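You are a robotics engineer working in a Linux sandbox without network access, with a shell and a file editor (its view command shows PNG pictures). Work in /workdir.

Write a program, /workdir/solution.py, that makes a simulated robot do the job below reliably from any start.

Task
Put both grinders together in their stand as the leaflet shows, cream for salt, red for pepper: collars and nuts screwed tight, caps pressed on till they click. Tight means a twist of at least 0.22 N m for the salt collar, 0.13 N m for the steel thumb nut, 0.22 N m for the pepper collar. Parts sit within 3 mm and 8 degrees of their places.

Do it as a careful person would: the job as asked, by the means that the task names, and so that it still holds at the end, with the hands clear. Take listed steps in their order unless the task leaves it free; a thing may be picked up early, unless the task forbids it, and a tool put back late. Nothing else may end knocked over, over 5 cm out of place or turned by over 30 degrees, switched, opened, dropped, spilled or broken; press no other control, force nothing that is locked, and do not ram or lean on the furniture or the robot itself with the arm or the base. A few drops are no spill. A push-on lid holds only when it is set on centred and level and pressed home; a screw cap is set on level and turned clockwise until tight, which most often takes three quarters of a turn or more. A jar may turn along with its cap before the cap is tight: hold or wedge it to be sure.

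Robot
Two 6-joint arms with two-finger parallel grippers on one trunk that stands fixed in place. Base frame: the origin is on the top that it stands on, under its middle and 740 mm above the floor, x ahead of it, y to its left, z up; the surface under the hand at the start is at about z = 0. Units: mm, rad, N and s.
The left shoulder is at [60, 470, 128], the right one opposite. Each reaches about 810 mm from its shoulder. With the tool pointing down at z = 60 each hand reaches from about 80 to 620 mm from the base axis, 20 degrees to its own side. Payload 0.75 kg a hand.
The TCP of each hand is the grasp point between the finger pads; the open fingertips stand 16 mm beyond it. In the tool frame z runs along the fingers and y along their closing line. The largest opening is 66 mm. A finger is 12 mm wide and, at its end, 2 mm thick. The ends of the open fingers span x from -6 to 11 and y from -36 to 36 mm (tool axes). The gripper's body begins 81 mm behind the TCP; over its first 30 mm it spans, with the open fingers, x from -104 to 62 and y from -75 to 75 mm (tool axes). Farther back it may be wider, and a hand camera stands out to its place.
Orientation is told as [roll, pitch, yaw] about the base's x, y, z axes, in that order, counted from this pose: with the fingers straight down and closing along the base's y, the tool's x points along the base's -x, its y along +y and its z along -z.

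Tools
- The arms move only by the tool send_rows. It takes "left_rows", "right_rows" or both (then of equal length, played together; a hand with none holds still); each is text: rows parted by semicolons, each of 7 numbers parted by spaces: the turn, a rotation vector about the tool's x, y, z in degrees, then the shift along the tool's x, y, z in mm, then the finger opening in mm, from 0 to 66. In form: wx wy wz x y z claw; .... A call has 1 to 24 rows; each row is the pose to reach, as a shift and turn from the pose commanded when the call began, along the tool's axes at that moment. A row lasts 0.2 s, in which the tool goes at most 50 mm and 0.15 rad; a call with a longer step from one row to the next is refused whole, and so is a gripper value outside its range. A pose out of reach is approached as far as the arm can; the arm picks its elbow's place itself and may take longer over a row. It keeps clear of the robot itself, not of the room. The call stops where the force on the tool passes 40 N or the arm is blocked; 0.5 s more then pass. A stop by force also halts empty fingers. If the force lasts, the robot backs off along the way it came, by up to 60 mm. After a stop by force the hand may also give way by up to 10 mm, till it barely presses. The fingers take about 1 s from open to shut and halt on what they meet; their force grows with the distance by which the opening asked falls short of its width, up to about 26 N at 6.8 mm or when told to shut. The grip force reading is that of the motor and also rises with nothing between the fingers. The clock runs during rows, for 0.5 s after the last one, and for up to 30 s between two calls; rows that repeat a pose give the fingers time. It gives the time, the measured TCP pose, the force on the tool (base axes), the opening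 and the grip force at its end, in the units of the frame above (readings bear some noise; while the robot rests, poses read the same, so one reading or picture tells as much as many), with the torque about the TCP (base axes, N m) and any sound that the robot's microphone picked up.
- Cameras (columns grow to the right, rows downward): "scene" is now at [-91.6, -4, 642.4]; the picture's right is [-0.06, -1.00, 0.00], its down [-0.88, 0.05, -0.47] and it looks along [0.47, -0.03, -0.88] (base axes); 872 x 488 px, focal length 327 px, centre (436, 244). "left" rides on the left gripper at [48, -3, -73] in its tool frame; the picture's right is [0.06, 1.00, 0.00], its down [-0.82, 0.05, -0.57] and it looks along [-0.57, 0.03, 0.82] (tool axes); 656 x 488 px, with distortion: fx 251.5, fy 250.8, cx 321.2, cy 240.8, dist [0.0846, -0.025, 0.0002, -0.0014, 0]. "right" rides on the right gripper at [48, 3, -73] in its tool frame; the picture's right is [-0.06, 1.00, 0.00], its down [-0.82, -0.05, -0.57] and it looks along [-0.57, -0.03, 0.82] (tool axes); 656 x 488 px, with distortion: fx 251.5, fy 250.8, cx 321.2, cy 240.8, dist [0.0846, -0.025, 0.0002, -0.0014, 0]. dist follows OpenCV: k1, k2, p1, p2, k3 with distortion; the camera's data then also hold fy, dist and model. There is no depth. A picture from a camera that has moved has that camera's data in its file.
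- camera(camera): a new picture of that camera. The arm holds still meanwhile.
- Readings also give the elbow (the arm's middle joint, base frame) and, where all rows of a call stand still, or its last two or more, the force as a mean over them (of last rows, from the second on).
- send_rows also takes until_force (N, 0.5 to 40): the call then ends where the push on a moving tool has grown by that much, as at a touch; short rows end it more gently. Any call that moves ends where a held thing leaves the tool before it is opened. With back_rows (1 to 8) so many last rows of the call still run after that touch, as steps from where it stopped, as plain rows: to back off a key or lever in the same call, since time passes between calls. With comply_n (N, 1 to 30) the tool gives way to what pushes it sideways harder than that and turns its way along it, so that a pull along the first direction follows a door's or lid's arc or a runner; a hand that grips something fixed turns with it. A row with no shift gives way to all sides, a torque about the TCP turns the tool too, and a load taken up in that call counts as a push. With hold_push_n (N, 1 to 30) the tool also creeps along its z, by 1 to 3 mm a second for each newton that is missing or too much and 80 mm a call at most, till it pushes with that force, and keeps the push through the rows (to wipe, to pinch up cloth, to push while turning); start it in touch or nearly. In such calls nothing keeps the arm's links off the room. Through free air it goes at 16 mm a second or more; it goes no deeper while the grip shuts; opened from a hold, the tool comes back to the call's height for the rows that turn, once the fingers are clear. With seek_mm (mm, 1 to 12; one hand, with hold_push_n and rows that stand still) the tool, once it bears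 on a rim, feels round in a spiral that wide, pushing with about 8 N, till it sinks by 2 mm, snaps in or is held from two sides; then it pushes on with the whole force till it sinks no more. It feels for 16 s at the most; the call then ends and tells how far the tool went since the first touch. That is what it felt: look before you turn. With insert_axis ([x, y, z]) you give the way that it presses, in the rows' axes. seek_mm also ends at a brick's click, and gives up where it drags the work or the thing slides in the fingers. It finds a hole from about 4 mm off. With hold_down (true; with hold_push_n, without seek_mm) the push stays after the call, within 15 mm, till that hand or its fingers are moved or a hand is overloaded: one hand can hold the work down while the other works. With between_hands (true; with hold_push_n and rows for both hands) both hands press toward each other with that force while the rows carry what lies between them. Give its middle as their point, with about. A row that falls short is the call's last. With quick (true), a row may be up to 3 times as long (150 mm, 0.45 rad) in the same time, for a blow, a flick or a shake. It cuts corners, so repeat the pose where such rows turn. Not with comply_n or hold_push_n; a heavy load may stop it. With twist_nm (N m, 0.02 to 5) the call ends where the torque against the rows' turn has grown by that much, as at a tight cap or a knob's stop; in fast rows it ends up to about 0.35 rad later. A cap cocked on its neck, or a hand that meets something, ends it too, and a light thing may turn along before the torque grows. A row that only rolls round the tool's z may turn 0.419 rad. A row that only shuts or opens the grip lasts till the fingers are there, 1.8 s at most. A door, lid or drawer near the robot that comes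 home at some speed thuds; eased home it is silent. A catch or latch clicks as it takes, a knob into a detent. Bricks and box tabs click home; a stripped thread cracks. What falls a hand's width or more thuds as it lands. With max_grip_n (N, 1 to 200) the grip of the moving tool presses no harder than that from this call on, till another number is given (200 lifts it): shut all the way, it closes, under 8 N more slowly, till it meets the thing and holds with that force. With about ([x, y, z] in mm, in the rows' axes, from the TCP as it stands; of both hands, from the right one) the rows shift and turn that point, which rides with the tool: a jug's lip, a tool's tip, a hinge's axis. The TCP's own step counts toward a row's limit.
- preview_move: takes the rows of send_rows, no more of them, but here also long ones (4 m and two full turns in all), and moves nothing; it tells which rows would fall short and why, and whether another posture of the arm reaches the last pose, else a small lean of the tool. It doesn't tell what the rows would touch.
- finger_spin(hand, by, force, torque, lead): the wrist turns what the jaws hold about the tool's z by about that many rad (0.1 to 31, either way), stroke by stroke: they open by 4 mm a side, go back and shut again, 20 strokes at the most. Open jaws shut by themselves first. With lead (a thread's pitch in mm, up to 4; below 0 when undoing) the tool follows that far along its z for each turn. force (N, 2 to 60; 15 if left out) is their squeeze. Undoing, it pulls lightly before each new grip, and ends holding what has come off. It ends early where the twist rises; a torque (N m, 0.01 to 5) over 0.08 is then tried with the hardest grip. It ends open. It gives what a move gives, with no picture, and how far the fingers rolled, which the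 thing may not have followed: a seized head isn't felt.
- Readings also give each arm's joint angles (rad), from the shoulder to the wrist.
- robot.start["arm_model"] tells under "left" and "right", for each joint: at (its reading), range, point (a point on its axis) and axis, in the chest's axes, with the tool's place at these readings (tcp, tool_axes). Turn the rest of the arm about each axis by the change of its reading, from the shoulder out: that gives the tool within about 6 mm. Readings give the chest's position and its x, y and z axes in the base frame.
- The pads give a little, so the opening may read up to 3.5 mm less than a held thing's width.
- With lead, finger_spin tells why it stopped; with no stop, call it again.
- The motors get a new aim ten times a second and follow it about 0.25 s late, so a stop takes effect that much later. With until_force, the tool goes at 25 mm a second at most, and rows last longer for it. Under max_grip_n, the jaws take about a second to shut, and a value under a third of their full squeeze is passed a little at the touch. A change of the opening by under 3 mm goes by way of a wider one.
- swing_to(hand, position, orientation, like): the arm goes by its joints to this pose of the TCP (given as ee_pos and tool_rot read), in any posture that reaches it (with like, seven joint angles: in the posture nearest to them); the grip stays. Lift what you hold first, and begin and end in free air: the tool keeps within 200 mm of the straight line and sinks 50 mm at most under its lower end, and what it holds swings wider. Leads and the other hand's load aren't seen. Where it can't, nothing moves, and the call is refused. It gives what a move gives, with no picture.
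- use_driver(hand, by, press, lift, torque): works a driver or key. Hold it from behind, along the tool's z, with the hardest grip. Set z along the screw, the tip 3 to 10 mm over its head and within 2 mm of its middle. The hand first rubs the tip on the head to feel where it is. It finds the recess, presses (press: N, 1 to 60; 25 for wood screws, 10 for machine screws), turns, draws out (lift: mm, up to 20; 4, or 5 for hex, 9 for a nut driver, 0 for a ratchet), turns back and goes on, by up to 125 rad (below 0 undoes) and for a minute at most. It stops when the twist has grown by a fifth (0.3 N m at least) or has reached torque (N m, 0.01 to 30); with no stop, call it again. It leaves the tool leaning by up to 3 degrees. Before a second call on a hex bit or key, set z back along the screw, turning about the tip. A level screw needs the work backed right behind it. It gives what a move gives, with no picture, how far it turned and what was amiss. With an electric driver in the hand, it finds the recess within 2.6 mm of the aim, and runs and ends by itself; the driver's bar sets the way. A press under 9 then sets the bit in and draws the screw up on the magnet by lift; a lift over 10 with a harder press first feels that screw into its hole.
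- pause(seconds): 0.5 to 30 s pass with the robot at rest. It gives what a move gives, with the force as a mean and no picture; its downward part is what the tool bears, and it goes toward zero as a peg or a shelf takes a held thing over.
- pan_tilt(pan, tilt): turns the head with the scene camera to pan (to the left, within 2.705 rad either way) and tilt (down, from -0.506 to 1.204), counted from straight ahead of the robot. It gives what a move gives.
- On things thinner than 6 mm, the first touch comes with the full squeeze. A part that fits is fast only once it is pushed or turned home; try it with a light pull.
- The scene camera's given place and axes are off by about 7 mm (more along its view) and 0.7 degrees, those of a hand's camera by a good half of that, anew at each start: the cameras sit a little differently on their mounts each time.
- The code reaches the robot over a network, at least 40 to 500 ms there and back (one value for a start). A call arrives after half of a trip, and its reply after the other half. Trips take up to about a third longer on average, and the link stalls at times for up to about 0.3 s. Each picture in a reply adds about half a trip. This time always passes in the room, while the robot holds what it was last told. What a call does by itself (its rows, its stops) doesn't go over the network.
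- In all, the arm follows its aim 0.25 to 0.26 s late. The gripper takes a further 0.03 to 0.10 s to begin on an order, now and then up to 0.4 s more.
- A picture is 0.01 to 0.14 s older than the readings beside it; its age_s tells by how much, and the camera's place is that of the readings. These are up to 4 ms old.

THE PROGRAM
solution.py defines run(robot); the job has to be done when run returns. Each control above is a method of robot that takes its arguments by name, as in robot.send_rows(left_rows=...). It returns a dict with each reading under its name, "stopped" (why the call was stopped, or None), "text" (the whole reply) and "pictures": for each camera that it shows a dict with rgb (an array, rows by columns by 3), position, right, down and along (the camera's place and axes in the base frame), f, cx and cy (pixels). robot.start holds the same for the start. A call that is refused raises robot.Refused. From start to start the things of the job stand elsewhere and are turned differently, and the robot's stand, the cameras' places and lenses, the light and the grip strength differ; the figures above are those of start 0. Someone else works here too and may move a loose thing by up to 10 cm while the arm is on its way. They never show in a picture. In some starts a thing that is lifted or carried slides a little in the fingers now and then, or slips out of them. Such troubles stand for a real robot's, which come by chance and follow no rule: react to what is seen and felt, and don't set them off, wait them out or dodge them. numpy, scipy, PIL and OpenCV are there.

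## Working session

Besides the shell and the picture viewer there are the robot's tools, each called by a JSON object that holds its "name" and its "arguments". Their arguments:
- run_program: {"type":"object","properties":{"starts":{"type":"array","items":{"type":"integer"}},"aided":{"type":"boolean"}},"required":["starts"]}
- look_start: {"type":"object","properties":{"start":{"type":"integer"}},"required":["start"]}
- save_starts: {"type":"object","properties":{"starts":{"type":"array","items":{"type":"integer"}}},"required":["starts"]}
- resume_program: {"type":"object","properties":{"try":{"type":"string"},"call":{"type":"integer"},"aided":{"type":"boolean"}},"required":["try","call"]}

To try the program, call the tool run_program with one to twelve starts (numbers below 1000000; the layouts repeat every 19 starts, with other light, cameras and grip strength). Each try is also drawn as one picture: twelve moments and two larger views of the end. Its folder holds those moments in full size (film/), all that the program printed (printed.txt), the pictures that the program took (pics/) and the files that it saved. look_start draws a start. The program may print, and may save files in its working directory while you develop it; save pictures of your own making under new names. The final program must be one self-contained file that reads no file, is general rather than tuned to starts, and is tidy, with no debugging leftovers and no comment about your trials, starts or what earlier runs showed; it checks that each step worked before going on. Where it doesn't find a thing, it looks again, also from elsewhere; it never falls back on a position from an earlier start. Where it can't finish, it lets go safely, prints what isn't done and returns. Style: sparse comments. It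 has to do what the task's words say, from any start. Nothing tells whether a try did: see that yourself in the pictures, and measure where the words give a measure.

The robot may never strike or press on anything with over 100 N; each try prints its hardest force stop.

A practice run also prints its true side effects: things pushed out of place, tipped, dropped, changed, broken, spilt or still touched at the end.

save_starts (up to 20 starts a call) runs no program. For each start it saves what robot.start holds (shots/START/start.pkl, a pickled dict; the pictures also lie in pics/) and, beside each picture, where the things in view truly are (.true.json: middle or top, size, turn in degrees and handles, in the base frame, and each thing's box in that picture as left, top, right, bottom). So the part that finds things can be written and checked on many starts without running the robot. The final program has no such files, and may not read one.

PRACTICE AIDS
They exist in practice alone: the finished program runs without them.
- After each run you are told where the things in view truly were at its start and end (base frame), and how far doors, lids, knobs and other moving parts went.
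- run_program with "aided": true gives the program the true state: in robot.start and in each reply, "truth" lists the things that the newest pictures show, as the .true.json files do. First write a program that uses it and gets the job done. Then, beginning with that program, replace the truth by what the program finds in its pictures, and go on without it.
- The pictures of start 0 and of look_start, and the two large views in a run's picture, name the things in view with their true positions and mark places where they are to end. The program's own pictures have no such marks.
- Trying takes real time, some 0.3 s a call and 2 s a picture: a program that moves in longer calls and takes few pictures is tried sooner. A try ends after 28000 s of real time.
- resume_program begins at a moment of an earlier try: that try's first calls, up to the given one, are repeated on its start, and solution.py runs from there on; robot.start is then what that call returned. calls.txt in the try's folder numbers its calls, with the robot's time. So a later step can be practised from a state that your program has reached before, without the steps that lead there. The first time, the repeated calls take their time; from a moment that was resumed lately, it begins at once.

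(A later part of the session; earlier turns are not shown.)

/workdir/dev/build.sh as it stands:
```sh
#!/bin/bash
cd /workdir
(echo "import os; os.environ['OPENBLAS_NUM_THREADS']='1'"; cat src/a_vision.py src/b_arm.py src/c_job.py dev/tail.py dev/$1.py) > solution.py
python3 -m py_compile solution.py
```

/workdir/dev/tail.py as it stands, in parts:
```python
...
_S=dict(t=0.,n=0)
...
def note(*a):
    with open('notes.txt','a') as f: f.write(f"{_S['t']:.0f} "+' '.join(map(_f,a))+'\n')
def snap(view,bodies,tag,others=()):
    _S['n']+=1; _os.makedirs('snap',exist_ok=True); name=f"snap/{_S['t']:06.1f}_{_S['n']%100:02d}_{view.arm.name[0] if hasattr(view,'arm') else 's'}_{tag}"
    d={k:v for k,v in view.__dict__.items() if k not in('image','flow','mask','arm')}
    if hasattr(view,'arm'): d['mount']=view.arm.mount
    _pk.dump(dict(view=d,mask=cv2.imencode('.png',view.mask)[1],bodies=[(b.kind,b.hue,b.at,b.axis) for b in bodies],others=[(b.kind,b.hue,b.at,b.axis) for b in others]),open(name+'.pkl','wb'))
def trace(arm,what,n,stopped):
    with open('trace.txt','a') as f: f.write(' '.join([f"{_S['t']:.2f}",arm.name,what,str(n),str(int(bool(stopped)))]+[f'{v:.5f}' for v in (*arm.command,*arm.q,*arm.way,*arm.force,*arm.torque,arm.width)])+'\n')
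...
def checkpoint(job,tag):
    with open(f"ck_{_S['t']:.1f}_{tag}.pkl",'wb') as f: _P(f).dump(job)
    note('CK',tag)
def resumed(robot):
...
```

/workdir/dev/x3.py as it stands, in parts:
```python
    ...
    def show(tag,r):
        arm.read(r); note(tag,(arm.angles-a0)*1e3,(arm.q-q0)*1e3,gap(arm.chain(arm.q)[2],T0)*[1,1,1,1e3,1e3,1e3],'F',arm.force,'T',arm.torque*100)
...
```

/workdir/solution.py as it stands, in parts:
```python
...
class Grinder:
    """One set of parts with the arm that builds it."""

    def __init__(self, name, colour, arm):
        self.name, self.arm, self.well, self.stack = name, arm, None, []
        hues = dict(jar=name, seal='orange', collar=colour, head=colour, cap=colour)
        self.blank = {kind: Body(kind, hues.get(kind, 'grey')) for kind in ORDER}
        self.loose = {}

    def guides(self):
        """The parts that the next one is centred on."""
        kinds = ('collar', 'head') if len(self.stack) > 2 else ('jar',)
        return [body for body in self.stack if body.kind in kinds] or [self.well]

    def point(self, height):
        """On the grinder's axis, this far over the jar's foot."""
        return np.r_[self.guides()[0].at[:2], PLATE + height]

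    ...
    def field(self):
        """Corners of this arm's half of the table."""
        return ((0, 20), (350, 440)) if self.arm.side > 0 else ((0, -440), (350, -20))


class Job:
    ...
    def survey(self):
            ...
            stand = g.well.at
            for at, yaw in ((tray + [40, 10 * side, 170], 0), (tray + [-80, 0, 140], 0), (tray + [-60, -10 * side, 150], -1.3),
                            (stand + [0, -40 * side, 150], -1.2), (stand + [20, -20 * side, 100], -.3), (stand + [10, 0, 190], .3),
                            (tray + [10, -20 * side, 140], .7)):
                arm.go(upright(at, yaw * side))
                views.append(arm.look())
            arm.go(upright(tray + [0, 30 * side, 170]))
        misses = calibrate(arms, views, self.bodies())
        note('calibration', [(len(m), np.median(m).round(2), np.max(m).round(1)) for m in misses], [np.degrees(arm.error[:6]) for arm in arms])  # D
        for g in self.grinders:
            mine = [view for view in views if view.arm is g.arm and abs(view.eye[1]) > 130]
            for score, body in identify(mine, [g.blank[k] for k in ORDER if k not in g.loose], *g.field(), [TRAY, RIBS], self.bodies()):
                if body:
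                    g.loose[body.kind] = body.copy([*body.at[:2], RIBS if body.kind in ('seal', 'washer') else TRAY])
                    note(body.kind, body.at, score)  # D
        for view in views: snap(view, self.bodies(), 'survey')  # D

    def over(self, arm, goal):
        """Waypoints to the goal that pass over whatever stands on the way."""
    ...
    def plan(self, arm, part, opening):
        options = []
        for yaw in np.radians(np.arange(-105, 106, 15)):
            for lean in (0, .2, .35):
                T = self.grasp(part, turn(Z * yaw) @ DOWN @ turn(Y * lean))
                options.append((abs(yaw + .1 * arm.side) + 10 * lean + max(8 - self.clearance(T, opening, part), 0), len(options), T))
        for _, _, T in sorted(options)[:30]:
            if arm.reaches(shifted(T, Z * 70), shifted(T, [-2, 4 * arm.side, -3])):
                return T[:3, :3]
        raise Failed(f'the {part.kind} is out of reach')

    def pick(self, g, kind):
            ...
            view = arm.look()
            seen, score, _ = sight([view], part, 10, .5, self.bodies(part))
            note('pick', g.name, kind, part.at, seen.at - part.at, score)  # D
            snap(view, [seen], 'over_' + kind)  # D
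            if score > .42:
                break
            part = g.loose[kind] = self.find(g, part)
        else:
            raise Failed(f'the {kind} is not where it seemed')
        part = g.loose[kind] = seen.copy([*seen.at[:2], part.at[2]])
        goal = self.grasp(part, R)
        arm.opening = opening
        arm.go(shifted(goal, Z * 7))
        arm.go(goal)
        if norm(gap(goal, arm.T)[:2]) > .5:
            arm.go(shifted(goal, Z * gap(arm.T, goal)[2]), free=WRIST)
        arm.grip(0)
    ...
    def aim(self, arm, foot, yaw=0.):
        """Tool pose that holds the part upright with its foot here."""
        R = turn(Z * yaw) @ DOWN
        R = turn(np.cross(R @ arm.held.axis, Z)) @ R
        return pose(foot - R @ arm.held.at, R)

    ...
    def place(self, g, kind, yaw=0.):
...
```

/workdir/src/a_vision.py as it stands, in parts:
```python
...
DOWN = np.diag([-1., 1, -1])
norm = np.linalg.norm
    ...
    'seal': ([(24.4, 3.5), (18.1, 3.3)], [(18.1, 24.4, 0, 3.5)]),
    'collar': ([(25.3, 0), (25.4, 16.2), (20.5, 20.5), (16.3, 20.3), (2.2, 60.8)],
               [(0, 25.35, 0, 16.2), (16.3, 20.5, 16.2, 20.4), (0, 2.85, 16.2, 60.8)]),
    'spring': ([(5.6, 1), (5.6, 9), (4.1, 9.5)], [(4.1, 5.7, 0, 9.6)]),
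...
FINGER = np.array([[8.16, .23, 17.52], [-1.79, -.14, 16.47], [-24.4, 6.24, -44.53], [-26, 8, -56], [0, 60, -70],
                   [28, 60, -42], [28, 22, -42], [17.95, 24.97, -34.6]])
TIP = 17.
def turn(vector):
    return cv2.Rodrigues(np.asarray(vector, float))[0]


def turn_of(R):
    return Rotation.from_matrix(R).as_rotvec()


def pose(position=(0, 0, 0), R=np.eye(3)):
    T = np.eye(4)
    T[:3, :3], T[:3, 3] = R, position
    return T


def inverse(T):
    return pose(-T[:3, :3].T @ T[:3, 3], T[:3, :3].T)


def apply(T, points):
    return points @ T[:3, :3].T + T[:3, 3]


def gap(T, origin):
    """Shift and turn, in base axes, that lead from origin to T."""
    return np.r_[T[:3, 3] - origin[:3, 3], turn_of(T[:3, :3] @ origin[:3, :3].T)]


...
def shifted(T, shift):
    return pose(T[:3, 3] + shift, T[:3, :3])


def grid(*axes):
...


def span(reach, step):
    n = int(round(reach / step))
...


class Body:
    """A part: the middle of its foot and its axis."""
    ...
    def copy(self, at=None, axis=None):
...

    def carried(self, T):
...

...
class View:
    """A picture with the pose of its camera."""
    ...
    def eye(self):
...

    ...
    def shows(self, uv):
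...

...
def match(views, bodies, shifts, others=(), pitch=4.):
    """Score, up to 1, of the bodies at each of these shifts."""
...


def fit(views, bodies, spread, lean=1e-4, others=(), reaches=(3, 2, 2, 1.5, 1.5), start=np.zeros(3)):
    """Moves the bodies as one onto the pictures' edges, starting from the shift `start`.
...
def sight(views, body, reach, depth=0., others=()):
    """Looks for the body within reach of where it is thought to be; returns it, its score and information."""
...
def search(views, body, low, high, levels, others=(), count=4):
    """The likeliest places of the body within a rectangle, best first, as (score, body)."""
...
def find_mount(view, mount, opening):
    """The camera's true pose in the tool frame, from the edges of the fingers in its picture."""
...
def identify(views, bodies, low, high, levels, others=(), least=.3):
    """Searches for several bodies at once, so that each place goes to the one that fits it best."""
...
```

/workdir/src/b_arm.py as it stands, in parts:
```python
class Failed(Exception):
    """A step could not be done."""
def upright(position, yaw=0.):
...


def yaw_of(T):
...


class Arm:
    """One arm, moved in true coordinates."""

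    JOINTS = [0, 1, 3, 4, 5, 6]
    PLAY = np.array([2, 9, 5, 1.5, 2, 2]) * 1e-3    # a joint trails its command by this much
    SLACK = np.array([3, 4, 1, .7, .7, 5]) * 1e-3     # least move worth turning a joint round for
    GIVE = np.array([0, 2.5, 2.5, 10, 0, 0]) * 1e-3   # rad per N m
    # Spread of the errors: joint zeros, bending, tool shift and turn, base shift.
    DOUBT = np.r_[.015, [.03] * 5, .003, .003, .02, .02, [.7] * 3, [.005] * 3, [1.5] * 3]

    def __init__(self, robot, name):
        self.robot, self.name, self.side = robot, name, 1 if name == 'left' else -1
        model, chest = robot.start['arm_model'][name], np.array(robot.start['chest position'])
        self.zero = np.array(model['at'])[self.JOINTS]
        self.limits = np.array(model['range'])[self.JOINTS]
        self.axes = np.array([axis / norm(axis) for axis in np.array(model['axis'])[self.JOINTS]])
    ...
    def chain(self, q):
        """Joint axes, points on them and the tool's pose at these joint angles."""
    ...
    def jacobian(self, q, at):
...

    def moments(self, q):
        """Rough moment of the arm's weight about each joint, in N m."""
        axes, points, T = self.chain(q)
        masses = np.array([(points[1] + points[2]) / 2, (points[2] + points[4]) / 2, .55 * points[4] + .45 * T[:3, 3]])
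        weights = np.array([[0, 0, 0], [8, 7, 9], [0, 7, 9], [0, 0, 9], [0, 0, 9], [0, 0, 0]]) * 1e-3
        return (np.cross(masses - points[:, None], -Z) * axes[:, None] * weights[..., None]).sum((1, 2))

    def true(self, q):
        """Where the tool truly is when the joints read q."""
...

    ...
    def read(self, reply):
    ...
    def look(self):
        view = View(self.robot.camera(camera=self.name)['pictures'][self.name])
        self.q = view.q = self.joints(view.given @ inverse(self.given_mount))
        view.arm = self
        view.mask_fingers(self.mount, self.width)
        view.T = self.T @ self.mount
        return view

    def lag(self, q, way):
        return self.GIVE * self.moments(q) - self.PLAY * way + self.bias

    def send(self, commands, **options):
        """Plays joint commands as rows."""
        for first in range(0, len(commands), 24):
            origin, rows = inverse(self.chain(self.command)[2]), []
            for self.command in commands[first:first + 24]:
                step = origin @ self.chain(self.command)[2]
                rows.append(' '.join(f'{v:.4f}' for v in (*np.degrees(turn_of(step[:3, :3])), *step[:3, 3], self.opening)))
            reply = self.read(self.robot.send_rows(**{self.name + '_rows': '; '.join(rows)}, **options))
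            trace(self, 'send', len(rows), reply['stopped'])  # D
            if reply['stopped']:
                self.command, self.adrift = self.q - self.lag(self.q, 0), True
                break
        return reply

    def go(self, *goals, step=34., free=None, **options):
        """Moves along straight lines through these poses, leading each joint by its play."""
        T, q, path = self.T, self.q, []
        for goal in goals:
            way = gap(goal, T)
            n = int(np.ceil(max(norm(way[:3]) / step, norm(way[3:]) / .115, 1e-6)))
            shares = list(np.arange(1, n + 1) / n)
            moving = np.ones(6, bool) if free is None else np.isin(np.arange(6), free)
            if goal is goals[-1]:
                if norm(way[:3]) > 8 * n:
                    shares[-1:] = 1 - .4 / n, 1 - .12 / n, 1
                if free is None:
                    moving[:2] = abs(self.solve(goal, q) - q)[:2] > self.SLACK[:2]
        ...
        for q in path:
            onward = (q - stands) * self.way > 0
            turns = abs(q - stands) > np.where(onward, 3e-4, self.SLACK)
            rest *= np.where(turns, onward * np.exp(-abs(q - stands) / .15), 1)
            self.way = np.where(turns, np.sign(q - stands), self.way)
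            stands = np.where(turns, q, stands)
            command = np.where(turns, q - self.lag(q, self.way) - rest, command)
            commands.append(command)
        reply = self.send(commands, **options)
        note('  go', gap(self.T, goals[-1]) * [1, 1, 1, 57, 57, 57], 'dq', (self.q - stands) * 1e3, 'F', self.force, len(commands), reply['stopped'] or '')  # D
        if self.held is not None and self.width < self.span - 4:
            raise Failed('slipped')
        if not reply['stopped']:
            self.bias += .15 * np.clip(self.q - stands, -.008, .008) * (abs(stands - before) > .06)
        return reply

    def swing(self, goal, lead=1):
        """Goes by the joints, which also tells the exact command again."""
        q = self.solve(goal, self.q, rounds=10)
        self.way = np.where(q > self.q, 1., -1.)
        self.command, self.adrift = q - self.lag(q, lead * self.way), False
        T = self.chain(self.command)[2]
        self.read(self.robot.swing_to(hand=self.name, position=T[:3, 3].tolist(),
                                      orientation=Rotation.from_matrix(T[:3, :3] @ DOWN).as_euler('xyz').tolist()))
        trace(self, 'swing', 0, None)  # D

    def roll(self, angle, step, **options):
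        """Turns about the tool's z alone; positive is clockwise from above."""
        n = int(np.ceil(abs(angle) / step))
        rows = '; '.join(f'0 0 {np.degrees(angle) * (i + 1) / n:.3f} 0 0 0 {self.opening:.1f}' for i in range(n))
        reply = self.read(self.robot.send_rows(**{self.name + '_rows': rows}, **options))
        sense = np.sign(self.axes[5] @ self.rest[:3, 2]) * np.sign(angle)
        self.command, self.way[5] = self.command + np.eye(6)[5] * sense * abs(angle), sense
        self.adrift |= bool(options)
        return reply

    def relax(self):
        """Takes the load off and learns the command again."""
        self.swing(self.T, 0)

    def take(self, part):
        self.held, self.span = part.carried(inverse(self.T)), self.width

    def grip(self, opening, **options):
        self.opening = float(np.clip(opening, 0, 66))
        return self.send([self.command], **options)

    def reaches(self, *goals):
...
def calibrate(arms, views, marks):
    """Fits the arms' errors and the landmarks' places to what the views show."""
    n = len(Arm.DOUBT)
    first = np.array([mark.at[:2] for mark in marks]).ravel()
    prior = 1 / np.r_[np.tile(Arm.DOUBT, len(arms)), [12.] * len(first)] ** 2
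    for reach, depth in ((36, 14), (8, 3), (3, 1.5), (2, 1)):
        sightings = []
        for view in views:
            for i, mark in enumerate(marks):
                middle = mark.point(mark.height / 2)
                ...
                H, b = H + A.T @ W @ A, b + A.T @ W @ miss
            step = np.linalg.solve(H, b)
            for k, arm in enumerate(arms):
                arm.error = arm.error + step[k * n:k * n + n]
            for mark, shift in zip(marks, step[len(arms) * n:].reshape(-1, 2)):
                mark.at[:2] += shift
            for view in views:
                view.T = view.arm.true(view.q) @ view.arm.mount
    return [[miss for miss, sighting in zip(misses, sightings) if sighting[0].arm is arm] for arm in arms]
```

View /workdir/pics/a.png

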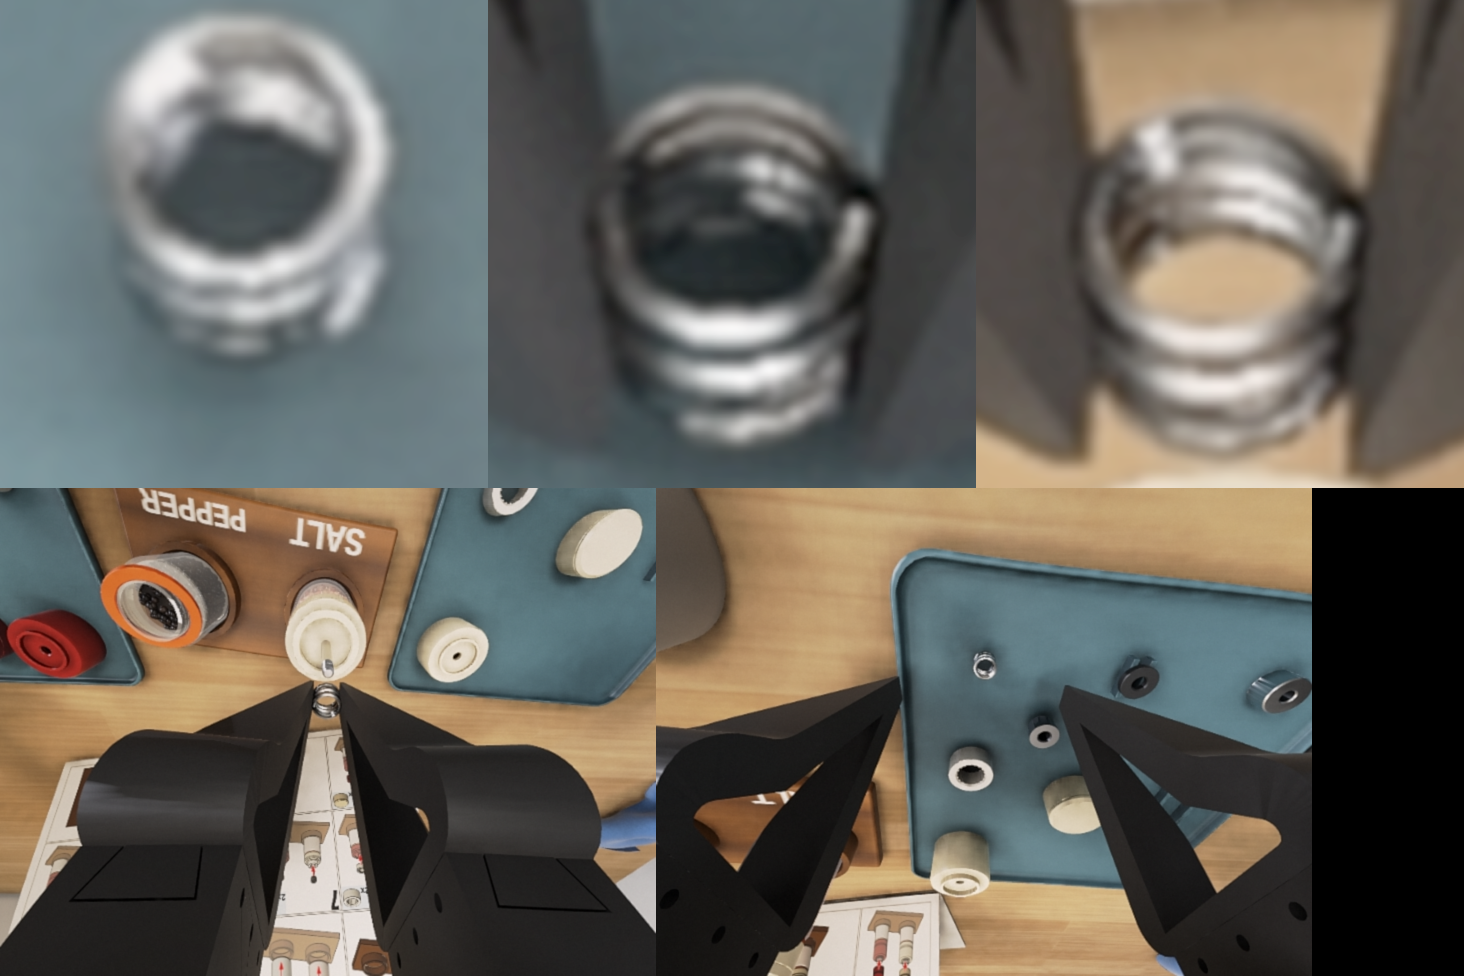

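```bash
cd /workdir && cp -r src src_v1 && python3 - <<'E'
import re
s=open('src/a_vision.py').read()
s=s.replace('''def pose(position=(0, 0, 0), R=np.eye(3)):''','''def onto(a, b):
    """The shortest turn from one direction to another."""
    normal = np.cross(a, b)
    return turn(normal * np.arctan2(norm(normal), a @ b) / max(norm(normal), 1e-9))


def pose(position=(0, 0, 0), R=np.eye(3)):''')
s=s.replace('''(16.3, 20.3), (2.2, 60.8)],
               [(0, 25.35, 0, 16.2), (16.3, 20.5, 16.2, 20.4), (0, 2.85, 16.2, 60.8)]),''','''(16.3, 20.3), (2.7, 58)],
               [(0, 25.35, 0, 16.2), (16.3, 20.5, 16.2, 20.4), (0, 2.85, 16.2, 60)]),''')
open('src/a_vision.py','w').write(s)

s=open('src/b_arm.py').read()
s=s.replace('''    GIVE = np.array([0, 2.5, 2.5, 10, 0, 0]) * 1e-3   # rad per N m
''','''    GIVE = np.array([2.5, 2.5, 2.5, 10, 10, 0]) * 1e-3   # rad per N m
''')
s=s.replace('''        weights = np.array([[0, 0, 0], [8, 7, 9], [0, 7, 9], [0, 0, 9], [0, 0, 9], [0, 0, 0]]) * 1e-3
''','''        weights = np.array([[0, 0, 0], [8, 7, 9], [0, 7, 9], [0, 0, 9], [0, 0, 9], [0, 0, 0]]) * 1e-3
''')
s=s.replace('''        return self.GIVE * self.moments(q) - self.PLAY * way + self.bias
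''','''        return self.GIVE * self.moments(q) * [0, 1, 1, 1, 0, 0] - self.PLAY * way + self.bias
''')
a=s.index('    def send(self'); b=s.index('    def go(self')
s=s[:a]+'''    def send(self, commands, **options):
        """Plays joint commands as rows; tells whether they ran to their end."""
        for first in range(0, len(commands), 24):
            origin, rows = inverse(self.chain(self.command)[2]), []
            for self.command in commands[first:first + 24]:
                step = origin @ self.chain(self.command)[2]
                rows.append(' '.join(f'{v:.4f}' for v in (*np.degrees(turn_of(step[:3, :3])), *step[:3, 3], self.opening)))
            if not self.play(rows, **options):
                return False
        return True

    def play(self, rows, **options):
        stopped = self.read(self.robot.send_rows(**{self.name + '_rows': '; '.join(rows)}, **options))['stopped']
        trace(self, 'send', len(rows), stopped)  # D
        if stopped: note('STOP', stopped[:90], 'F', self.force, 'T', self.torque * 100)  # D
        if self.held is not None and self.width < self.span - 4:
            self.adrift = True
            raise Failed(f'the {self.held.kind} slipped out of the fingers')
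        if stopped:
            self.peak = self.torque
            self.relax()
            if not options:
                raise Failed(f'the {self.name} arm was stopped')
        return not stopped

'''+s[b:]
s=s.replace('''        reply = self.send(commands, **options)
        note('  go', gap(self.T, goals[-1]) * [1, 1, 1, 57, 57, 57], 'dq', (self.q - stands) * 1e3, 'F', self.force, len(commands), reply['stopped'] or '')  # D
        if self.held is not None and self.width < self.span - 4:
            raise Failed('slipped')
        if not reply['stopped']:
            self.bias += .15 * np.clip(self.q - stands, -.008, .008) * (abs(stands - before) > .06)
        return reply
''','''        arrived = self.send(commands, **options)
        note('  go', gap(self.T, goals[-1]) * [1, 1, 1, 57, 57, 57], 'dq', (self.q - stands) * 1e3, 'F', self.force, len(commands))  # D
        if arrived:
            self.bias += .15 * np.clip(self.q - stands, -.008, .008) * (abs(stands - before) > .06)
        return arrived
''')
a=s.index('    def roll(self'); b=s.index('    def relax(self')
s=s[:a]+'''    def roll(self, angle, step, **options):
        """Turns about the tool's z alone, clockwise from above; tells whether it got there."""
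        n = int(np.ceil(abs(angle) / step))
        sense = np.sign(self.axes[5] @ self.rest[:3, 2]) * np.sign(angle)
        self.command, self.way[5] = self.command + np.eye(6)[5] * sense * abs(angle), sense
        return self.play([f'0 0 {np.degrees(angle) * (i + 1) / n:.3f} 0 0 0 {self.opening:.1f}' for i in range(n)], **options)

    def bear(self, force, idle, rounds=3):
        """Leans on what the tool touches until the force reading has gone from idle to this much more."""
        for _ in range(rounds):
            lacking = np.clip(idle + force - self.force, -14, 14)
            if norm(lacking) < 1.5:
                break
            torques = -self.jacobian(self.q, apply(self.T, Z * TIP))[:3].T @ lacking * 1e-3
            self.way = np.where(abs(torques) > .5, np.sign(torques), self.way)
            self.send([self.command + share * self.GIVE * torques for share in (.5, 1)])
            note('  bear', self.force - idle, 'for', force, apply(self.T, Z * TIP))  # D

'''+s[b:]
s=s.replace("    return [[miss for miss, sighting in zip(misses, sightings) if sighting[0].arm is arm] for arm in arms]",
"    return [(view.arm, marks[i], miss) for (view, i, _, _), miss in zip(sightings, misses)]")
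s=s.replace('''    """Fits the arms' errors and the landmarks' places to what the views show."""''','''    """Fits the arms' errors and the landmarks' places to the views; returns each sighting's arm, mark and miss."""''')
open('src/b_arm.py','w').write(s)
E
cat > src/c_job.py <<'E'


ORDER = ['jar', 'seal', 'collar', 'spring', 'ring', 'cone', 'head', 'washer', 'nut', 'cap']
TRAY, RIBS, PLATE, WELLS_APART = 4., 11., 12., 104.
# Height of the fingertips over a held part's foot, and the opening that then reads.
HOLD = dict(jar=44, seal=-.8, collar=1, spring=2, ring=6, cone=6, head=14, washer=-.6, nut=2, cap=6)
WIDTH = dict(jar=51, seal=46.4, collar=49.5, spring=10.5, ring=28.3, cone=15.2, head=49.3, washer=16.4, nut=20, cap=40)
# Heights over the jar's foot at which a part's foot meets its guide, rests when set on, and belongs.
ENTRY = dict(jar=18, seal=78, collar=78, spring=125, ring=87, cone=125, head=125, washer=125, nut=125, cap=119)
SEAT = dict(jar=0, seal=62, collar=66, spring=82.5, ring=82.5, cone=92.5, head=83, washer=114, nut=118, cap=114)
REST = dict(SEAT, collar=72.5, nut=123, cap=117)
# Push and twist for tightening.
TIGHTEN = dict(collar=(17, .27), nut=(13, .17))
SWEEP = 1.45
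SHOULDER, WRIST = (1,), (3, 4)
PROBES = (0, 0, 0, 1, -1, 0, 1.5, -1.5, 0, 2.5, -2.5, 0)


class Grinder:
    """One set of parts with the arm that builds it."""

    def __init__(self, name, colour, arm):
        self.name, self.arm, self.well = name, arm, None
        hues = dict(jar=name, seal='orange', collar=colour, head=colour, cap=colour)
        self.blank = {kind: Body(kind, hues.get(kind, 'grey')) for kind in ORDER}
        self.stack, self.loose, self.spots, self.shunned = [], {}, [], []

    def guides(self):
        """The parts that the next one is centred on."""
        kinds = ('collar', 'head') if len(self.stack) > 2 else ('jar',)
        return [body for body in self.stack if body.kind in kinds] or [self.well]

    def point(self, height):
        """On the grinder's axis, this far over the jar's foot."""
        return np.r_[self.well.at[:2], PLATE + height]

    def top(self):
        return max(body.at[2] + body.height for body in (self.well, *self.stack)) - PLATE

    def shift(self, shift):
        for body in (self.well, *self.stack):
            body.at[:2] += shift[:2]

    def foot(self):
        """The held part's foot, counted from the jar's."""
        return apply(self.arm.T, self.arm.held.at) - self.point(0)

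    def field(self):
        """Corners of this arm's half of the table."""
        return ((0, 20), (350, 440)) if self.arm.side > 0 else ((0, -440), (350, -20))


class Job:
    def __init__(self, robot):
        self.robot = robot
        self.grinders = [Grinder('salt', 'cream', Arm(robot, 'left')), Grinder('pepper', 'red', Arm(robot, 'right'))]

    def bodies(self, *but):
        every = [body for g in self.grinders for body in (g.well, *g.stack, *g.loose.values())]
        return [body for body in every if body is not None and body not in but]

    # Finding things

    def survey(self):
        """Finds the cameras' mounts, the arms' errors, the stand and the parts."""
        for g in self.grinders:
            arm = g.arm
            for x, y in ((200, 250), (140, 280), (240, 300)):
                arm.swing(upright((x, y * arm.side, 220)))
                arm.mount, found = find_mount(arm.look(), arm.given_mount, arm.width)
                note('mount', gap(arm.mount, arm.given_mount), found)  # D
                if found > .6:
                    break
            else:
                raise Failed(f'the {arm.name} camera does not show its fingers')
        picture = self.robot.start['pictures']['scene']
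        for attempt in range(4):
            if self.overview(View(picture)) and self.tour():
                return
            for g in self.grinders:
                g.arm.go(upright((310, (280 + 20 * attempt) * g.arm.side, 250)))
            picture = self.robot.camera(camera='scene')['pictures']['scene']
        raise Failed('the stand and the parts cannot be made out')

    def overview(self, scene):
        """Rough places of the wells and the large parts."""
        wells = self.pair([search([scene], Body('well', 'wood'), (50, -200), (350, 200), [0])] * 2, .25)
        for g, well in zip(self.grinders, wells):
            g.well, g.loose = well.copy(well.at * [1, 1, 0]), {}
            large = [g.blank[kind] for kind in ('collar', 'head', 'seal', 'cap', 'ring')]
            for _, body in identify([scene], large, *g.field(), [TRAY], wells):
                if body:
                    g.loose[body.kind] = body.copy([*body.at[:2], RIBS if body.kind == 'seal' else TRAY])
        return wells and all(len(g.loose) > 2 for g in self.grinders)

    @staticmethod
    def pair(found, least):
        """The best two finds that stand as the stand's wells do, left one first."""
        pairs = [(s + t, [a, b]) for s, a in found[0] for t, b in found[1]
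                 if min(s, t) > least and abs(norm((a.at - b.at)[:2]) - WELLS_APART) < 9 and a.at[1] > b.at[1]]
        return max(pairs, key=lambda item: item[0], default=(0, []))[1]

    def tour(self):
        """Looks at trays and stand from many postures; tells whether the pictures agree."""
        views = []
        for g in self.grinders:
            arm, side = g.arm, g.arm.side
            tray, stand = np.mean([body.at for body in g.loose.values()], 0) * [1, 1, 0], g.well.at
            for at, yaw in ((tray + [40, 10 * side, 170], 0), (tray + [-80, 0, 140], 0), (tray + [-60, -10 * side, 150], -1.3),
                            (stand + [0, -40 * side, 150], -1.2), (stand + [20, -20 * side, 110], -.3), (stand + [10, 0, 190], .3),
                            (tray + [10, -20 * side, 140], .7)):
                arm.go(upright(at, yaw * side))
                views.append(arm.look())
            arm.go(upright(tray + [0, 30 * side, 170]))
        for g in self.grinders:
            g.arm.error[:] = 0
        for view in views:
            view.T = view.arm.true(view.q) @ view.arm.mount
        sightings = calibrate([g.arm for g in self.grinders], views, self.bodies())
        for view in views: snap(view, self.bodies(), 'survey')  # D
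        for g in self.grinders:
            marks = [mark for arm, mark, miss in sightings if arm is g.arm and miss < 6]
            note('calibration', len(marks), marks.count(g.well), np.array(sorted(m for a, _, m in sightings if a is g.arm))[::-4], np.degrees(g.arm.error[:6]))  # D
            if len(marks) < 12 or marks.count(g.well) < 3:
                return False
        for g in self.grinders:
            mine = [view for view in views if view.arm is g.arm and abs(view.eye[1]) > 130]
            small = [g.blank[kind] for kind in ORDER if kind not in g.loose]
            for score, body in identify(mine, small, *g.field(), [TRAY, RIBS], self.bodies()):
                if body:
                    g.loose[body.kind] = body.copy([*body.at[:2], RIBS if body.kind in ('seal', 'washer') else TRAY])
                    note(body.kind, body.at, score)  # D
            g.spots = [body.at.copy() for body in g.loose.values() if body.radius > 12 and body.kind != 'seal']
        return True

    def views_of(self, arm, places, level):
        views = []
        for x, y in places:
            self.travel(arm, upright((np.clip(x, 130, 250), np.clip(y * arm.side, -40, 300) * arm.side, level)))
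            views.append(arm.look())
        return views

    def find(self, g, kind):
        """Searches round the place where the part was last seen, then all over."""
        arm, last, blank = g.arm, g.loose.pop(kind, None), g.blank[kind]
        areas = [(*g.field(), [(130, 130 * arm.side), (130, 290 * arm.side), (240, 290 * arm.side), (240, 130 * arm.side)])]
        if last is not None:
            at = last.at[:2]
            areas.insert(0, (at - 125, at + 125, [at + [30, 40 * arm.side], at + [-30, -50 * arm.side]]))
        for low, high, places in areas:
            views = self.views_of(arm, places, 190)
            found = search(views, blank, low, high, [0, TRAY, RIBS], self.bodies())
            note('find', kind, [(round(s, 2), b.at) for s, b in found])  # D
            for view in views: snap(view, [b for _, b in found], 'find_' + kind)  # D
            if found and found[0][0] > .4:
                g.loose[kind] = found[0][1]
                return g.loose[kind]
        raise Failed(f'the {kind} cannot be found')

    def find_stand(self, arm):
        """Searches for the stand, with what is in it, round its last place."""
        middle = np.mean([g.well.at[:2] for g in self.grinders], 0)
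        crowns, views = [g.guides()[-1] for g in self.grinders], []
        for shifts in ([(-60, 50), (40, 50)], [(-60, -20), (60, -20)]):
            views += self.views_of(arm, middle + np.array(shifts) * [1, arm.side], 250)
            found = self.pair([search(views, crown, crown.at[:2] - 125, crown.at[:2] + 125, [crown.at[2]]) for crown in crowns], .3)
            note('find stand', [b.at for b in found])  # D
            for view in views: snap(view, found, 'find_stand')  # D
            for g, crown, seen in zip(self.grinders, crowns, found):
                g.shift(seen.at - crown.at)
            if found:
                return
        raise Failed('the stand cannot be found')

    # Moving

    def travel(self, arm, goal):
        """Goes to the goal over whatever stands on the way."""
        if arm.adrift:
            arm.relax()
        T = arm.T
        a, b = T[:3, 3], goal[:3, 3]
        below = TIP if arm.held is None else max(TIP, arm.held.at[2])
        top = 15.
        for body in self.bodies():
            share = np.clip((body.at - a)[:2] @ (b - a)[:2] / max((b - a)[:2] @ (b - a)[:2], 1), 0, 1)
            if norm((a + share * (b - a) - body.at)[:2]) < body.radius + 70:
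                top = max(top, body.at[2] + body.height)
        level = top + below + 22
        first = [shifted(T, Z * (level - a[2]))] if a[2] < level - 5 else []
        last = [shifted(goal, Z * (level - b[2]))] if b[2] < level - 5 else []
        arm.go(*first, *last, goal)

    def park(self, g):
        self.travel(g.arm, upright((190, 240 * g.arm.side, 150)))

    @staticmethod
    def aim(arm, foot, yaw=0.):
        """Tool pose that holds the part upright with its foot here."""
        R = turn(Z * yaw) @ DOWN
        R = onto(R @ arm.held.axis, Z) @ R
        return pose(foot - R @ arm.held.at, R)

    # Picking up

    def clearance(self, T, opening, part):
        """Least gap between the hand at this pose and the things round the part."""
        corners = FINGER[[1, 2, 7, 0, 1]] + Y * (opening / 2 + 2)
        points = np.concatenate([np.linspace(a, b, 10) for a, b in zip(corners, corners[1:])])
        points = apply(T, np.r_[points, points * [1, -1, 1], grid([-20, 30], [-70, 70], [-78]), [[62, 0, -65]]])
        gaps = [np.maximum(norm((points - body.at)[:, :2], axis=1) - outer, points[:, 2] - body.at[2] - top).min()
                for body in self.bodies(part) for _, outer, _, top in body.tubes]
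        return min(gaps)

    @staticmethod
    def grasp(part, R):
        """Tool pose that has the part between the fingertips, clear of what it rests on."""
        hold = HOLD[part.kind]
        if hold < 0 and (abs(part.at[2] - RIBS) > 2.5 or abs(yaw_of(R)) > .45):
            hold = .5
        return pose(part.point(hold + 3 + 5 * norm(np.cross(R[:, 2], part.axis))) - R @ [1.5, 0, TIP - 3], R)

    def plan(self, g, part, opening):
        """The tool's turn for the best grasp within reach."""
        arm, options = g.arm, []
        for yaw in np.radians(np.arange(-105, 106, 15)):
            for lean in (0, .2, .35):
                T = self.grasp(part, onto(Z, part.axis) @ turn(Z * yaw) @ DOWN @ turn(Y * lean))
                cost = abs(yaw + .1 * arm.side) + 10 * lean + max(8 - self.clearance(T, opening, part), 0)
                cost += sum(1.5 for bad in g.shunned if abs(yaw_of(T) - bad) < .5)
                options.append((cost, len(options), T))
        for _, _, T in sorted(options)[:36]:
            if arm.reaches(shifted(T, Z * 70), shifted(T, [-2, 4 * arm.side, -3])):
                return T[:3, :3]
        raise Failed(f'the {part.kind} is out of reach')

    def pick(self, g, kind):
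        """Ends with the part held squarely, by way of the tray where only a slanted grasp reaches it."""
        for _ in range(3):
            self.seize(g, kind)
            slant = np.arccos(-g.arm.held.axis[2])
            if slant < (.1 if kind in TIGHTEN else .4):
                return
            self.set_down(g)
        raise Failed(f'the {kind} cannot be held squarely')

    def seize(self, g, kind):
        arm, part = g.arm, g.loose.get(kind) or self.find(g, kind)
        opening = min(2 * part.radius + 13, 66)
        for _ in range(4):
            R = self.plan(g, part, opening)
            arm.opening = 66
            # The spring's outline is true only along its axis.
            aside = -40 * R[:, 0] * (kind == 'spring')
            self.travel(arm, shifted(self.grasp(part, R), aside + Z * (part.height - HOLD[kind] + 28)))
            view = arm.look()
            seen, score, _ = sight([view], part, 10, .5, self.bodies(part))
            note('pick', g.name, kind, part.at, seen.at - part.at, score, 'yaw', yaw_of(R), 'lean', np.arccos(-R[2, 2]))  # D
            snap(view, [seen], 'over_' + kind)  # D
            if score > .42:
                break
            part = self.find(g, kind)
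        else:
            raise Failed(f'the {kind} is not where it seemed')
        part = g.loose[kind] = seen.copy([*seen.at[:2], part.at[2]])
        goal = self.grasp(part, R)
        arm.opening = opening
        arm.go(*[shifted(goal, Z * 30)] * (kind == 'spring'), shifted(goal, Z * 7))
        arm.go(goal)
        if gap(arm.T, goal)[2] > 1.2:
            arm.go(goal)
        if norm(gap(goal, arm.T)[:2]) > 1.2:
            arm.go(shifted(goal, Z * gap(arm.T, goal)[2]), free=WRIST)
        miss = gap(arm.T, goal)[:3]  # D
        arm.grip(0)
        if abs(arm.width - WIDTH[kind]) > 1.3:
            note('bad grip', arm.width, miss)  # D
            snap(arm.look(), [part], 'bad_' + kind)  # D
            g.shunned.append(yaw_of(R))
            arm.grip(opening)
            raise Failed(f'the {kind} was not gripped well')
        seen, score = part, 0
        view = arm.look()
        if kind != 'spring':
            seen, score, _ = sight([view], part, 4, .5, self.bodies(part))
        arm.take(seen if score > .4 else part)
        arm.held.at[1] *= .5 * (score > .4)
        note('gripped', arm.width, 'miss', miss, 'seen', seen.at - part.at, 'in hand', arm.held.at, score)  # D
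        snap(view, [arm.held.carried(arm.T)], 'grip_' + kind)  # D
        del g.loose[kind]

    def set_down(self, g):
        """Stands the held part on a free place of its tray."""
        arm = g.arm
        room = lambda spot: min(norm((body.at - spot)[:2]) - body.radius for body in self.bodies())
        places = [(spot, yaw) for spot in sorted(g.spots, key=room, reverse=True) for yaw in (0, -.8 * arm.side, .8 * arm.side)]
        for spot, yaw in places:
            if room(spot) > arm.held.radius + 8 and arm.reaches(self.aim(arm, spot + Z * 60, yaw), self.aim(arm, spot, yaw)):
                break
        else:
            raise Failed(f'there is no room to put the {arm.held.kind} down')
        self.travel(arm, self.aim(arm, spot + Z * 10, yaw))
        self.lower(arm, spot, np.arange(2, -14, -3), yaw, arm.force[2], 3)
        part = arm.held.carried(arm.T)
        note('set down', part.at, spot)  # D
        self.release(g, part.copy([*part.at[:2], TRAY], Z))

    def lower(self, arm, base, heights, yaw, idle, push=6, free=None):
        """Takes the held part down through these heights over the base; tells whether something bears it."""
        for height in heights:
            arm.go(self.aim(arm, base + Z * height, yaw), free=free)
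            foot = apply(arm.T, arm.held.at) - base
            note('   foot', foot, 'for', height, 'F', arm.force[2] - idle)  # D
            if arm.force[2] - idle > push and foot[2] > height or foot[2] > height + 6:
                return True
        return False

    def release(self, g, part):
        """Lets go of the part and draws the fingers off it."""
        arm = g.arm
        arm.relax()
        arm.held, g.loose[part.kind] = None, part
        arm.grip(arm.width + (4 if part.radius < 10 else 7))
        arm.go(shifted(arm.T, -14 * arm.T[:3, 2]))
        arm.opening = min(arm.opening + 8, 66)

    # Putting together

    def inspect(self, g, reach, tag):
        """Measures the held part and the grinder in one picture; returns how well the grinder shows."""
        arm = g.arm
        view, T = arm.look(), arm.T
        part, held = arm.held.carried(T), 0
        if part.kind != 'spring':
            slides = grid(span(4, 1), [0], span(10, 1))
            cost = .02 * abs(slides[:, 0]) + .008 * abs(slides[:, 2])
            slides = slides @ T[:3, :3].T
            part.at += slides[np.argmax(match([view], [part], slides) - cost)]
            (part,), held, _ = fit([view], [part], (.6, .6, .5), .02)
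            arm.held = part.carried(inverse(T))
        guides = g.guides()
        others = [part] + self.bodies(*guides)
        shifts = grid(span(reach, .7), span(reach, .7), [0])
        start = shifts[np.argmax(match([view], guides, shifts, others) - .03 * (shifts ** 2).sum(1) / reach ** 2)]
        seen, found, _ = fit([view], guides, (reach / 2, reach / 2, .3), others=others, start=start, reaches=(2, 2, 1.5, 1.5))
        note('inspect', tag, arm.width, 'in hand', arm.held.at, arm.held.axis, held, 'target', seen[0].at - guides[0].at, found)  # D
        snap(view, [part, *seen], tag + '_' + part.kind, others[1:])  # D
        if found > .35:
            g.shift(seen[0].at - guides[0].at)
        return found

    def insert(self, g, kind):
        """Brings the held part down onto its seat, lifting and aiming anew wherever it catches."""
        arm, entry, yaw = g.arm, ENTRY[kind], SWEEP * (kind in TIGHTEN)
        aside = np.array([20, 55 * arm.side, 0]) * (arm.held.radius > 12)
        above = max(other.top() for other in self.grinders) + 20
        for attempt in range(3):
            self.travel(arm, self.aim(arm, g.point(above) + aside, yaw))
            if self.inspect(g, 8, 'far') > .4:
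                break
            self.find_stand(arm)
        else:
            raise Failed('the grinder is not where it seemed')
        way = [self.aim(arm, g.point(height), yaw) for height in (g.top() + 18, entry + 13)]
        arm.go(*way, until_force=20) if entry < g.top() - 5 else arm.go(*way)
        for probe in PROBES:
            # The shoulder alone lowers the part, which keeps the other joints from slipping sideways.
            swing = arm.jacobian(arm.q, g.point(entry))[:3, 1]
            target = lambda level: g.point(entry) + probe * arm.T[:3, 0] + swing / swing[2] * (level - entry)
            arm.go(self.aim(arm, target(entry + 6), yaw))
            self.inspect(g, 2, 'near')
            for _ in range(3):
                goal = target(g.foot()[2])
                note('   off', apply(arm.T, arm.held.at) - goal, g.foot()[2], 'probe', probe)  # D
                if norm(apply(arm.T, arm.held.at) - goal) < .7:
                    break
                arm.go(self.aim(arm, goal, yaw), free=WRIST)
            idle = arm.force[2]
            if not self.lower(arm, g.point(0), (entry - 3, entry - 7), yaw, idle, free=SHOULDER):
                if g.foot()[2] > REST[kind] + 9:
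                    arm.go(self.aim(arm, g.point(REST[kind] + 5), yaw), until_force=14)
                if g.foot()[2] < REST[kind] + 10:
                    self.lower(arm, g.point(0), np.arange(min(g.foot()[2] - 4, REST[kind]), REST[kind] - 12, -3), yaw, idle)
            note('peck', kind, g.foot(), 'rest', REST[kind])  # D
            if g.foot()[2] < REST[kind] + min(2.5, (ENTRY[kind] - REST[kind]) / 2):
                return idle
            entry = min(g.foot()[2], ENTRY[kind])
        raise Failed(f'the {kind} does not go on')

    def screw(self, g, kind, idle):
        arm, turned, level = g.arm, 0., g.foot()[2]
        push, twist = TIGHTEN[kind]
        for stroke in range(10):
            arm.bear(Z * 8, idle, 2)
            start = yaw_of(arm.T)
            free = arm.roll(start + SWEEP, .13, twist_nm=.08)
            turned += start - yaw_of(arm.T)
            note('turn', turned, g.foot(), 'F', arm.force - idle, 'T', arm.torque * 100, arm.width, free)  # D
            self.inspect(g, 2, 'turned')  # D
            level = g.foot()[2] if kind == 'nut' else level
            self.regrip(g, level)
            if not free:
                break
        for more in (0, 3, 6):
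            idle = arm.force
            arm.bear(Z * (push + more), idle, 4)
            start = yaw_of(arm.T)
            free = arm.roll(.6, .025, twist_nm=twist)
            note('tighten', start - yaw_of(arm.T), g.foot(), 'F', arm.force - idle, 'T', arm.torque * 100, arm.width, free)  # D
            self.inspect(g, 2, 'tight')  # D
            if not free:
                return
            self.regrip(g, level)

    def regrip(self, g, level):
        arm = g.arm
        arm.relax()
        part, arm.held = arm.held.copy(g.point(level), Z), None
        arm.grip(arm.width + (7 if part.radius < 12 else 11))
        arm.roll(yaw_of(arm.T) - SWEEP, .41)
        goal = self.grasp(part, turn(Z * SWEEP) @ DOWN)
        for _ in range(2):
            if norm(gap(goal, arm.T)[:3]) > 1:
                arm.go(goal)
        arm.grip(0)
        arm.take(part)

    def press(self, g):
        """Presses the cap home with the closed fingertips."""
        arm, top = g.arm, REST['cap'] + g.blank['cap'].height
        above = lambda height: upright(g.point(height + TIP) + X * 3)
        arm.go(shifted(arm.T, Z * 12), above(top + 14))
        arm.grip(0)
        arm.go(above(top + 4))
        idle = arm.force
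        arm.go(above(top - 3))
        for push in (12, 20, 27, 33):
            arm.bear(Z * push, idle, 2)
            note('press', push, apply(arm.T, Z * TIP) - g.point(0), arm.force - idle, _S['last'].keys() if push == 12 else '')  # D
        arm.relax()
        arm.go(above(top + 14))

    def check(self, g, kind):
        """Looks whether the part sits in its place."""
        arm, part = g.arm, g.blank[kind].copy(g.point(SEAT[kind]))
        level = max(g.top(), SEAT[kind] + part.height) + 30
        lift = shifted(arm.T, Z * max(PLATE + level - arm.T[2, 3], 0))
        arm.opening = 66
        arm.go(lift, upright(g.point(level), np.clip(yaw_of(lift), -1, 1)))
        view = arm.look()
        guides = g.guides() if kind != 'jar' else []
        group = [part, *guides]
        shifts = grid(span(4, .8), span(4, .8), [0])
        others = self.bodies(*guides, g.loose[kind])
        start = shifts[np.argmax(match([view], group, shifts, others))]
        seen, found, _ = fit([view], group, (3, 3, .3), others=others, start=start)
        if found > .35:
            g.shift(seen[0].at - part.at)
        part = part.copy(g.point(SEAT[kind]))
        shifts = grid([0], [0], span(12, .5))
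        start = shifts[np.argmax(match([view], [part], shifts, g.stack))]
        (seen,), score, _ = fit([view], [part], (.6, .6, 6), .04, others=g.stack, start=start)
        note('check', g.name, kind, seen.at - g.point(SEAT[kind]), seen.axis, score, 'group', found)  # D
        snap(view, [seen], 'check_' + kind, g.stack)  # D
        del g.loose[kind]
        g.stack.append(part)

    def let_go(self, g):
        """Frees the hand after a mishap."""
        arm = g.arm
        if arm.held is not None and arm.width < arm.span - 4:
            part, arm.held = arm.held.carried(arm.T), None
            g.loose[part.kind] = part.copy([*part.at[:2], TRAY], Z)
            self.find(g, part.kind)
        if arm.held is not None:
            self.set_down(g)

    def mount(self, g, kind):
        g.shunned = []
        for attempt in range(6):
            try:
                self.pick(g, kind)
                idle = self.insert(g, kind)
                if kind in TIGHTEN:
                    checkpoint(self, g.name + kind + 'down')  # D
                    self.screw(g, kind, Z * idle)
                self.release(g, g.arm.held.copy(g.point(REST[kind]), Z))
                if kind == 'cap':
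                    self.press(g)
                self.check(g, kind)
                self.park(g)
                return
            except Failed as why:
                note('MISHAP', why)  # D
                trouble = why
                g.arm.opening = 66 if g.arm.held is None or g.arm.width < g.arm.span - 4 else 0
                self.let_go(g)
        raise trouble
E
cat > dev/x6.py <<'E'
def run(robot):
    robot,job=resumed(robot)
    try:
        if job is None:
            job=Job(robot); job.survey(); job.grinders[1].arm.grip(66); checkpoint(job,'survey')
        for i,kind in enumerate(ORDER):
            for g in job.grinders:
                if len(g.stack)==i: job.mount(g,kind); checkpoint(job,g.name+kind)
    except Failed as e: print(e)
E
dev/build.sh x6; grep -n "adrift\|peak" src/*.py
```

```text
src/a_vision.py:241:        peaks = (slope[:, 1:-1] >= slope[:, :-2]) & (slope[:, 1:-1] > slope[:, 2:])
src/a_vision.py:242:        k = np.argmax(peaks * np.sqrt(slope[:, 1:-1]) * np.exp(-(steps[1:-1] / reach) ** 2), 1) + 1
src/a_vision.py:246:        return offset, np.clip(b / self.grain / 6 - .2, 0, 1) * peaks.any(1), rate
src/a_vision.py:322:    peaks = []
src/a_vision.py:327:            peak = body.copy(at + shifts[scores.argmax()])
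src/a_vision.py:328:            if all(norm((peak.at - other.at)[:2]) > .8 * (body.radius + other.radius) for other in others):
src/a_vision.py:329:                peaks.append((scores.max() - off_colour(near, peak), peak))
src/a_vision.py:331:    for _, peak in sorted(peaks, key=lambda item: -item[0]):
src/a_vision.py:332:        if all(norm((peak.at - other.at)[:2]) > body.radius for _, other in found):
src/a_vision.py:333:            (peak,), score, _ = fit(views, [peak], (3, 3, 8), others=others)
src/a_vision.py:334:            found.append((score - off_colour(views, peak), peak))
src/b_arm.py:36:        self.adrift = True
src/b_arm.py:127:            self.adrift = True
src/b_arm.py:130:            self.peak = self.torque
src/b_arm.py:174:        self.command, self.adrift = q - self.lag(q, lead * self.way), False
src/c_job.py:179:        if arm.adrift:
```

```bash
cd /workdir && python3 - <<'E'
s=open('src/b_arm.py').read()
s=s.replace('''            self.peak = self.torque
''','')
s=s.replace('''            self.way = np.where(abs(torques) > .5, np.sign(torques), self.way)
            self.send([self.command + share * self.GIVE * torques for share in (.5, 1)])
''','''            before, self.way = self.way, np.where(abs(torques) > .7, np.sign(torques), self.way)
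            step = self.GIVE * torques + .7 * self.PLAY * (self.way - before)
            self.send([self.command + share * step for share in (.5, 1)])
''')
s=s.replace('''        self.way = np.where(q > self.q, 1., -1.)
        self.command, self.adrift = q - self.lag(q, lead * self.way), False
''','''        self.way = lead * np.sign(q - self.q)
        self.command, self.adrift = q - self.lag(q, self.way), False
''')
open('src/b_arm.py','w').write(s)
s=open('src/c_job.py').read()
s=s.replace('''        way = [self.aim(arm, g.point(height), yaw) for height in (g.top() + 18, entry + 13)]
        arm.go(*way, until_force=20) if entry < g.top() - 5 else arm.go(*way)
''','''        arm.go(*[self.aim(arm, g.point(height), yaw) for height in (g.top() + 19, entry + 13)])
''')
s=s.replace("for attempt in range(6):\n            try:","for attempt in range(3):\n            try:")
open('src/c_job.py','w').write(s)
E
dev/build.sh x6
```

```text
(no output)
```

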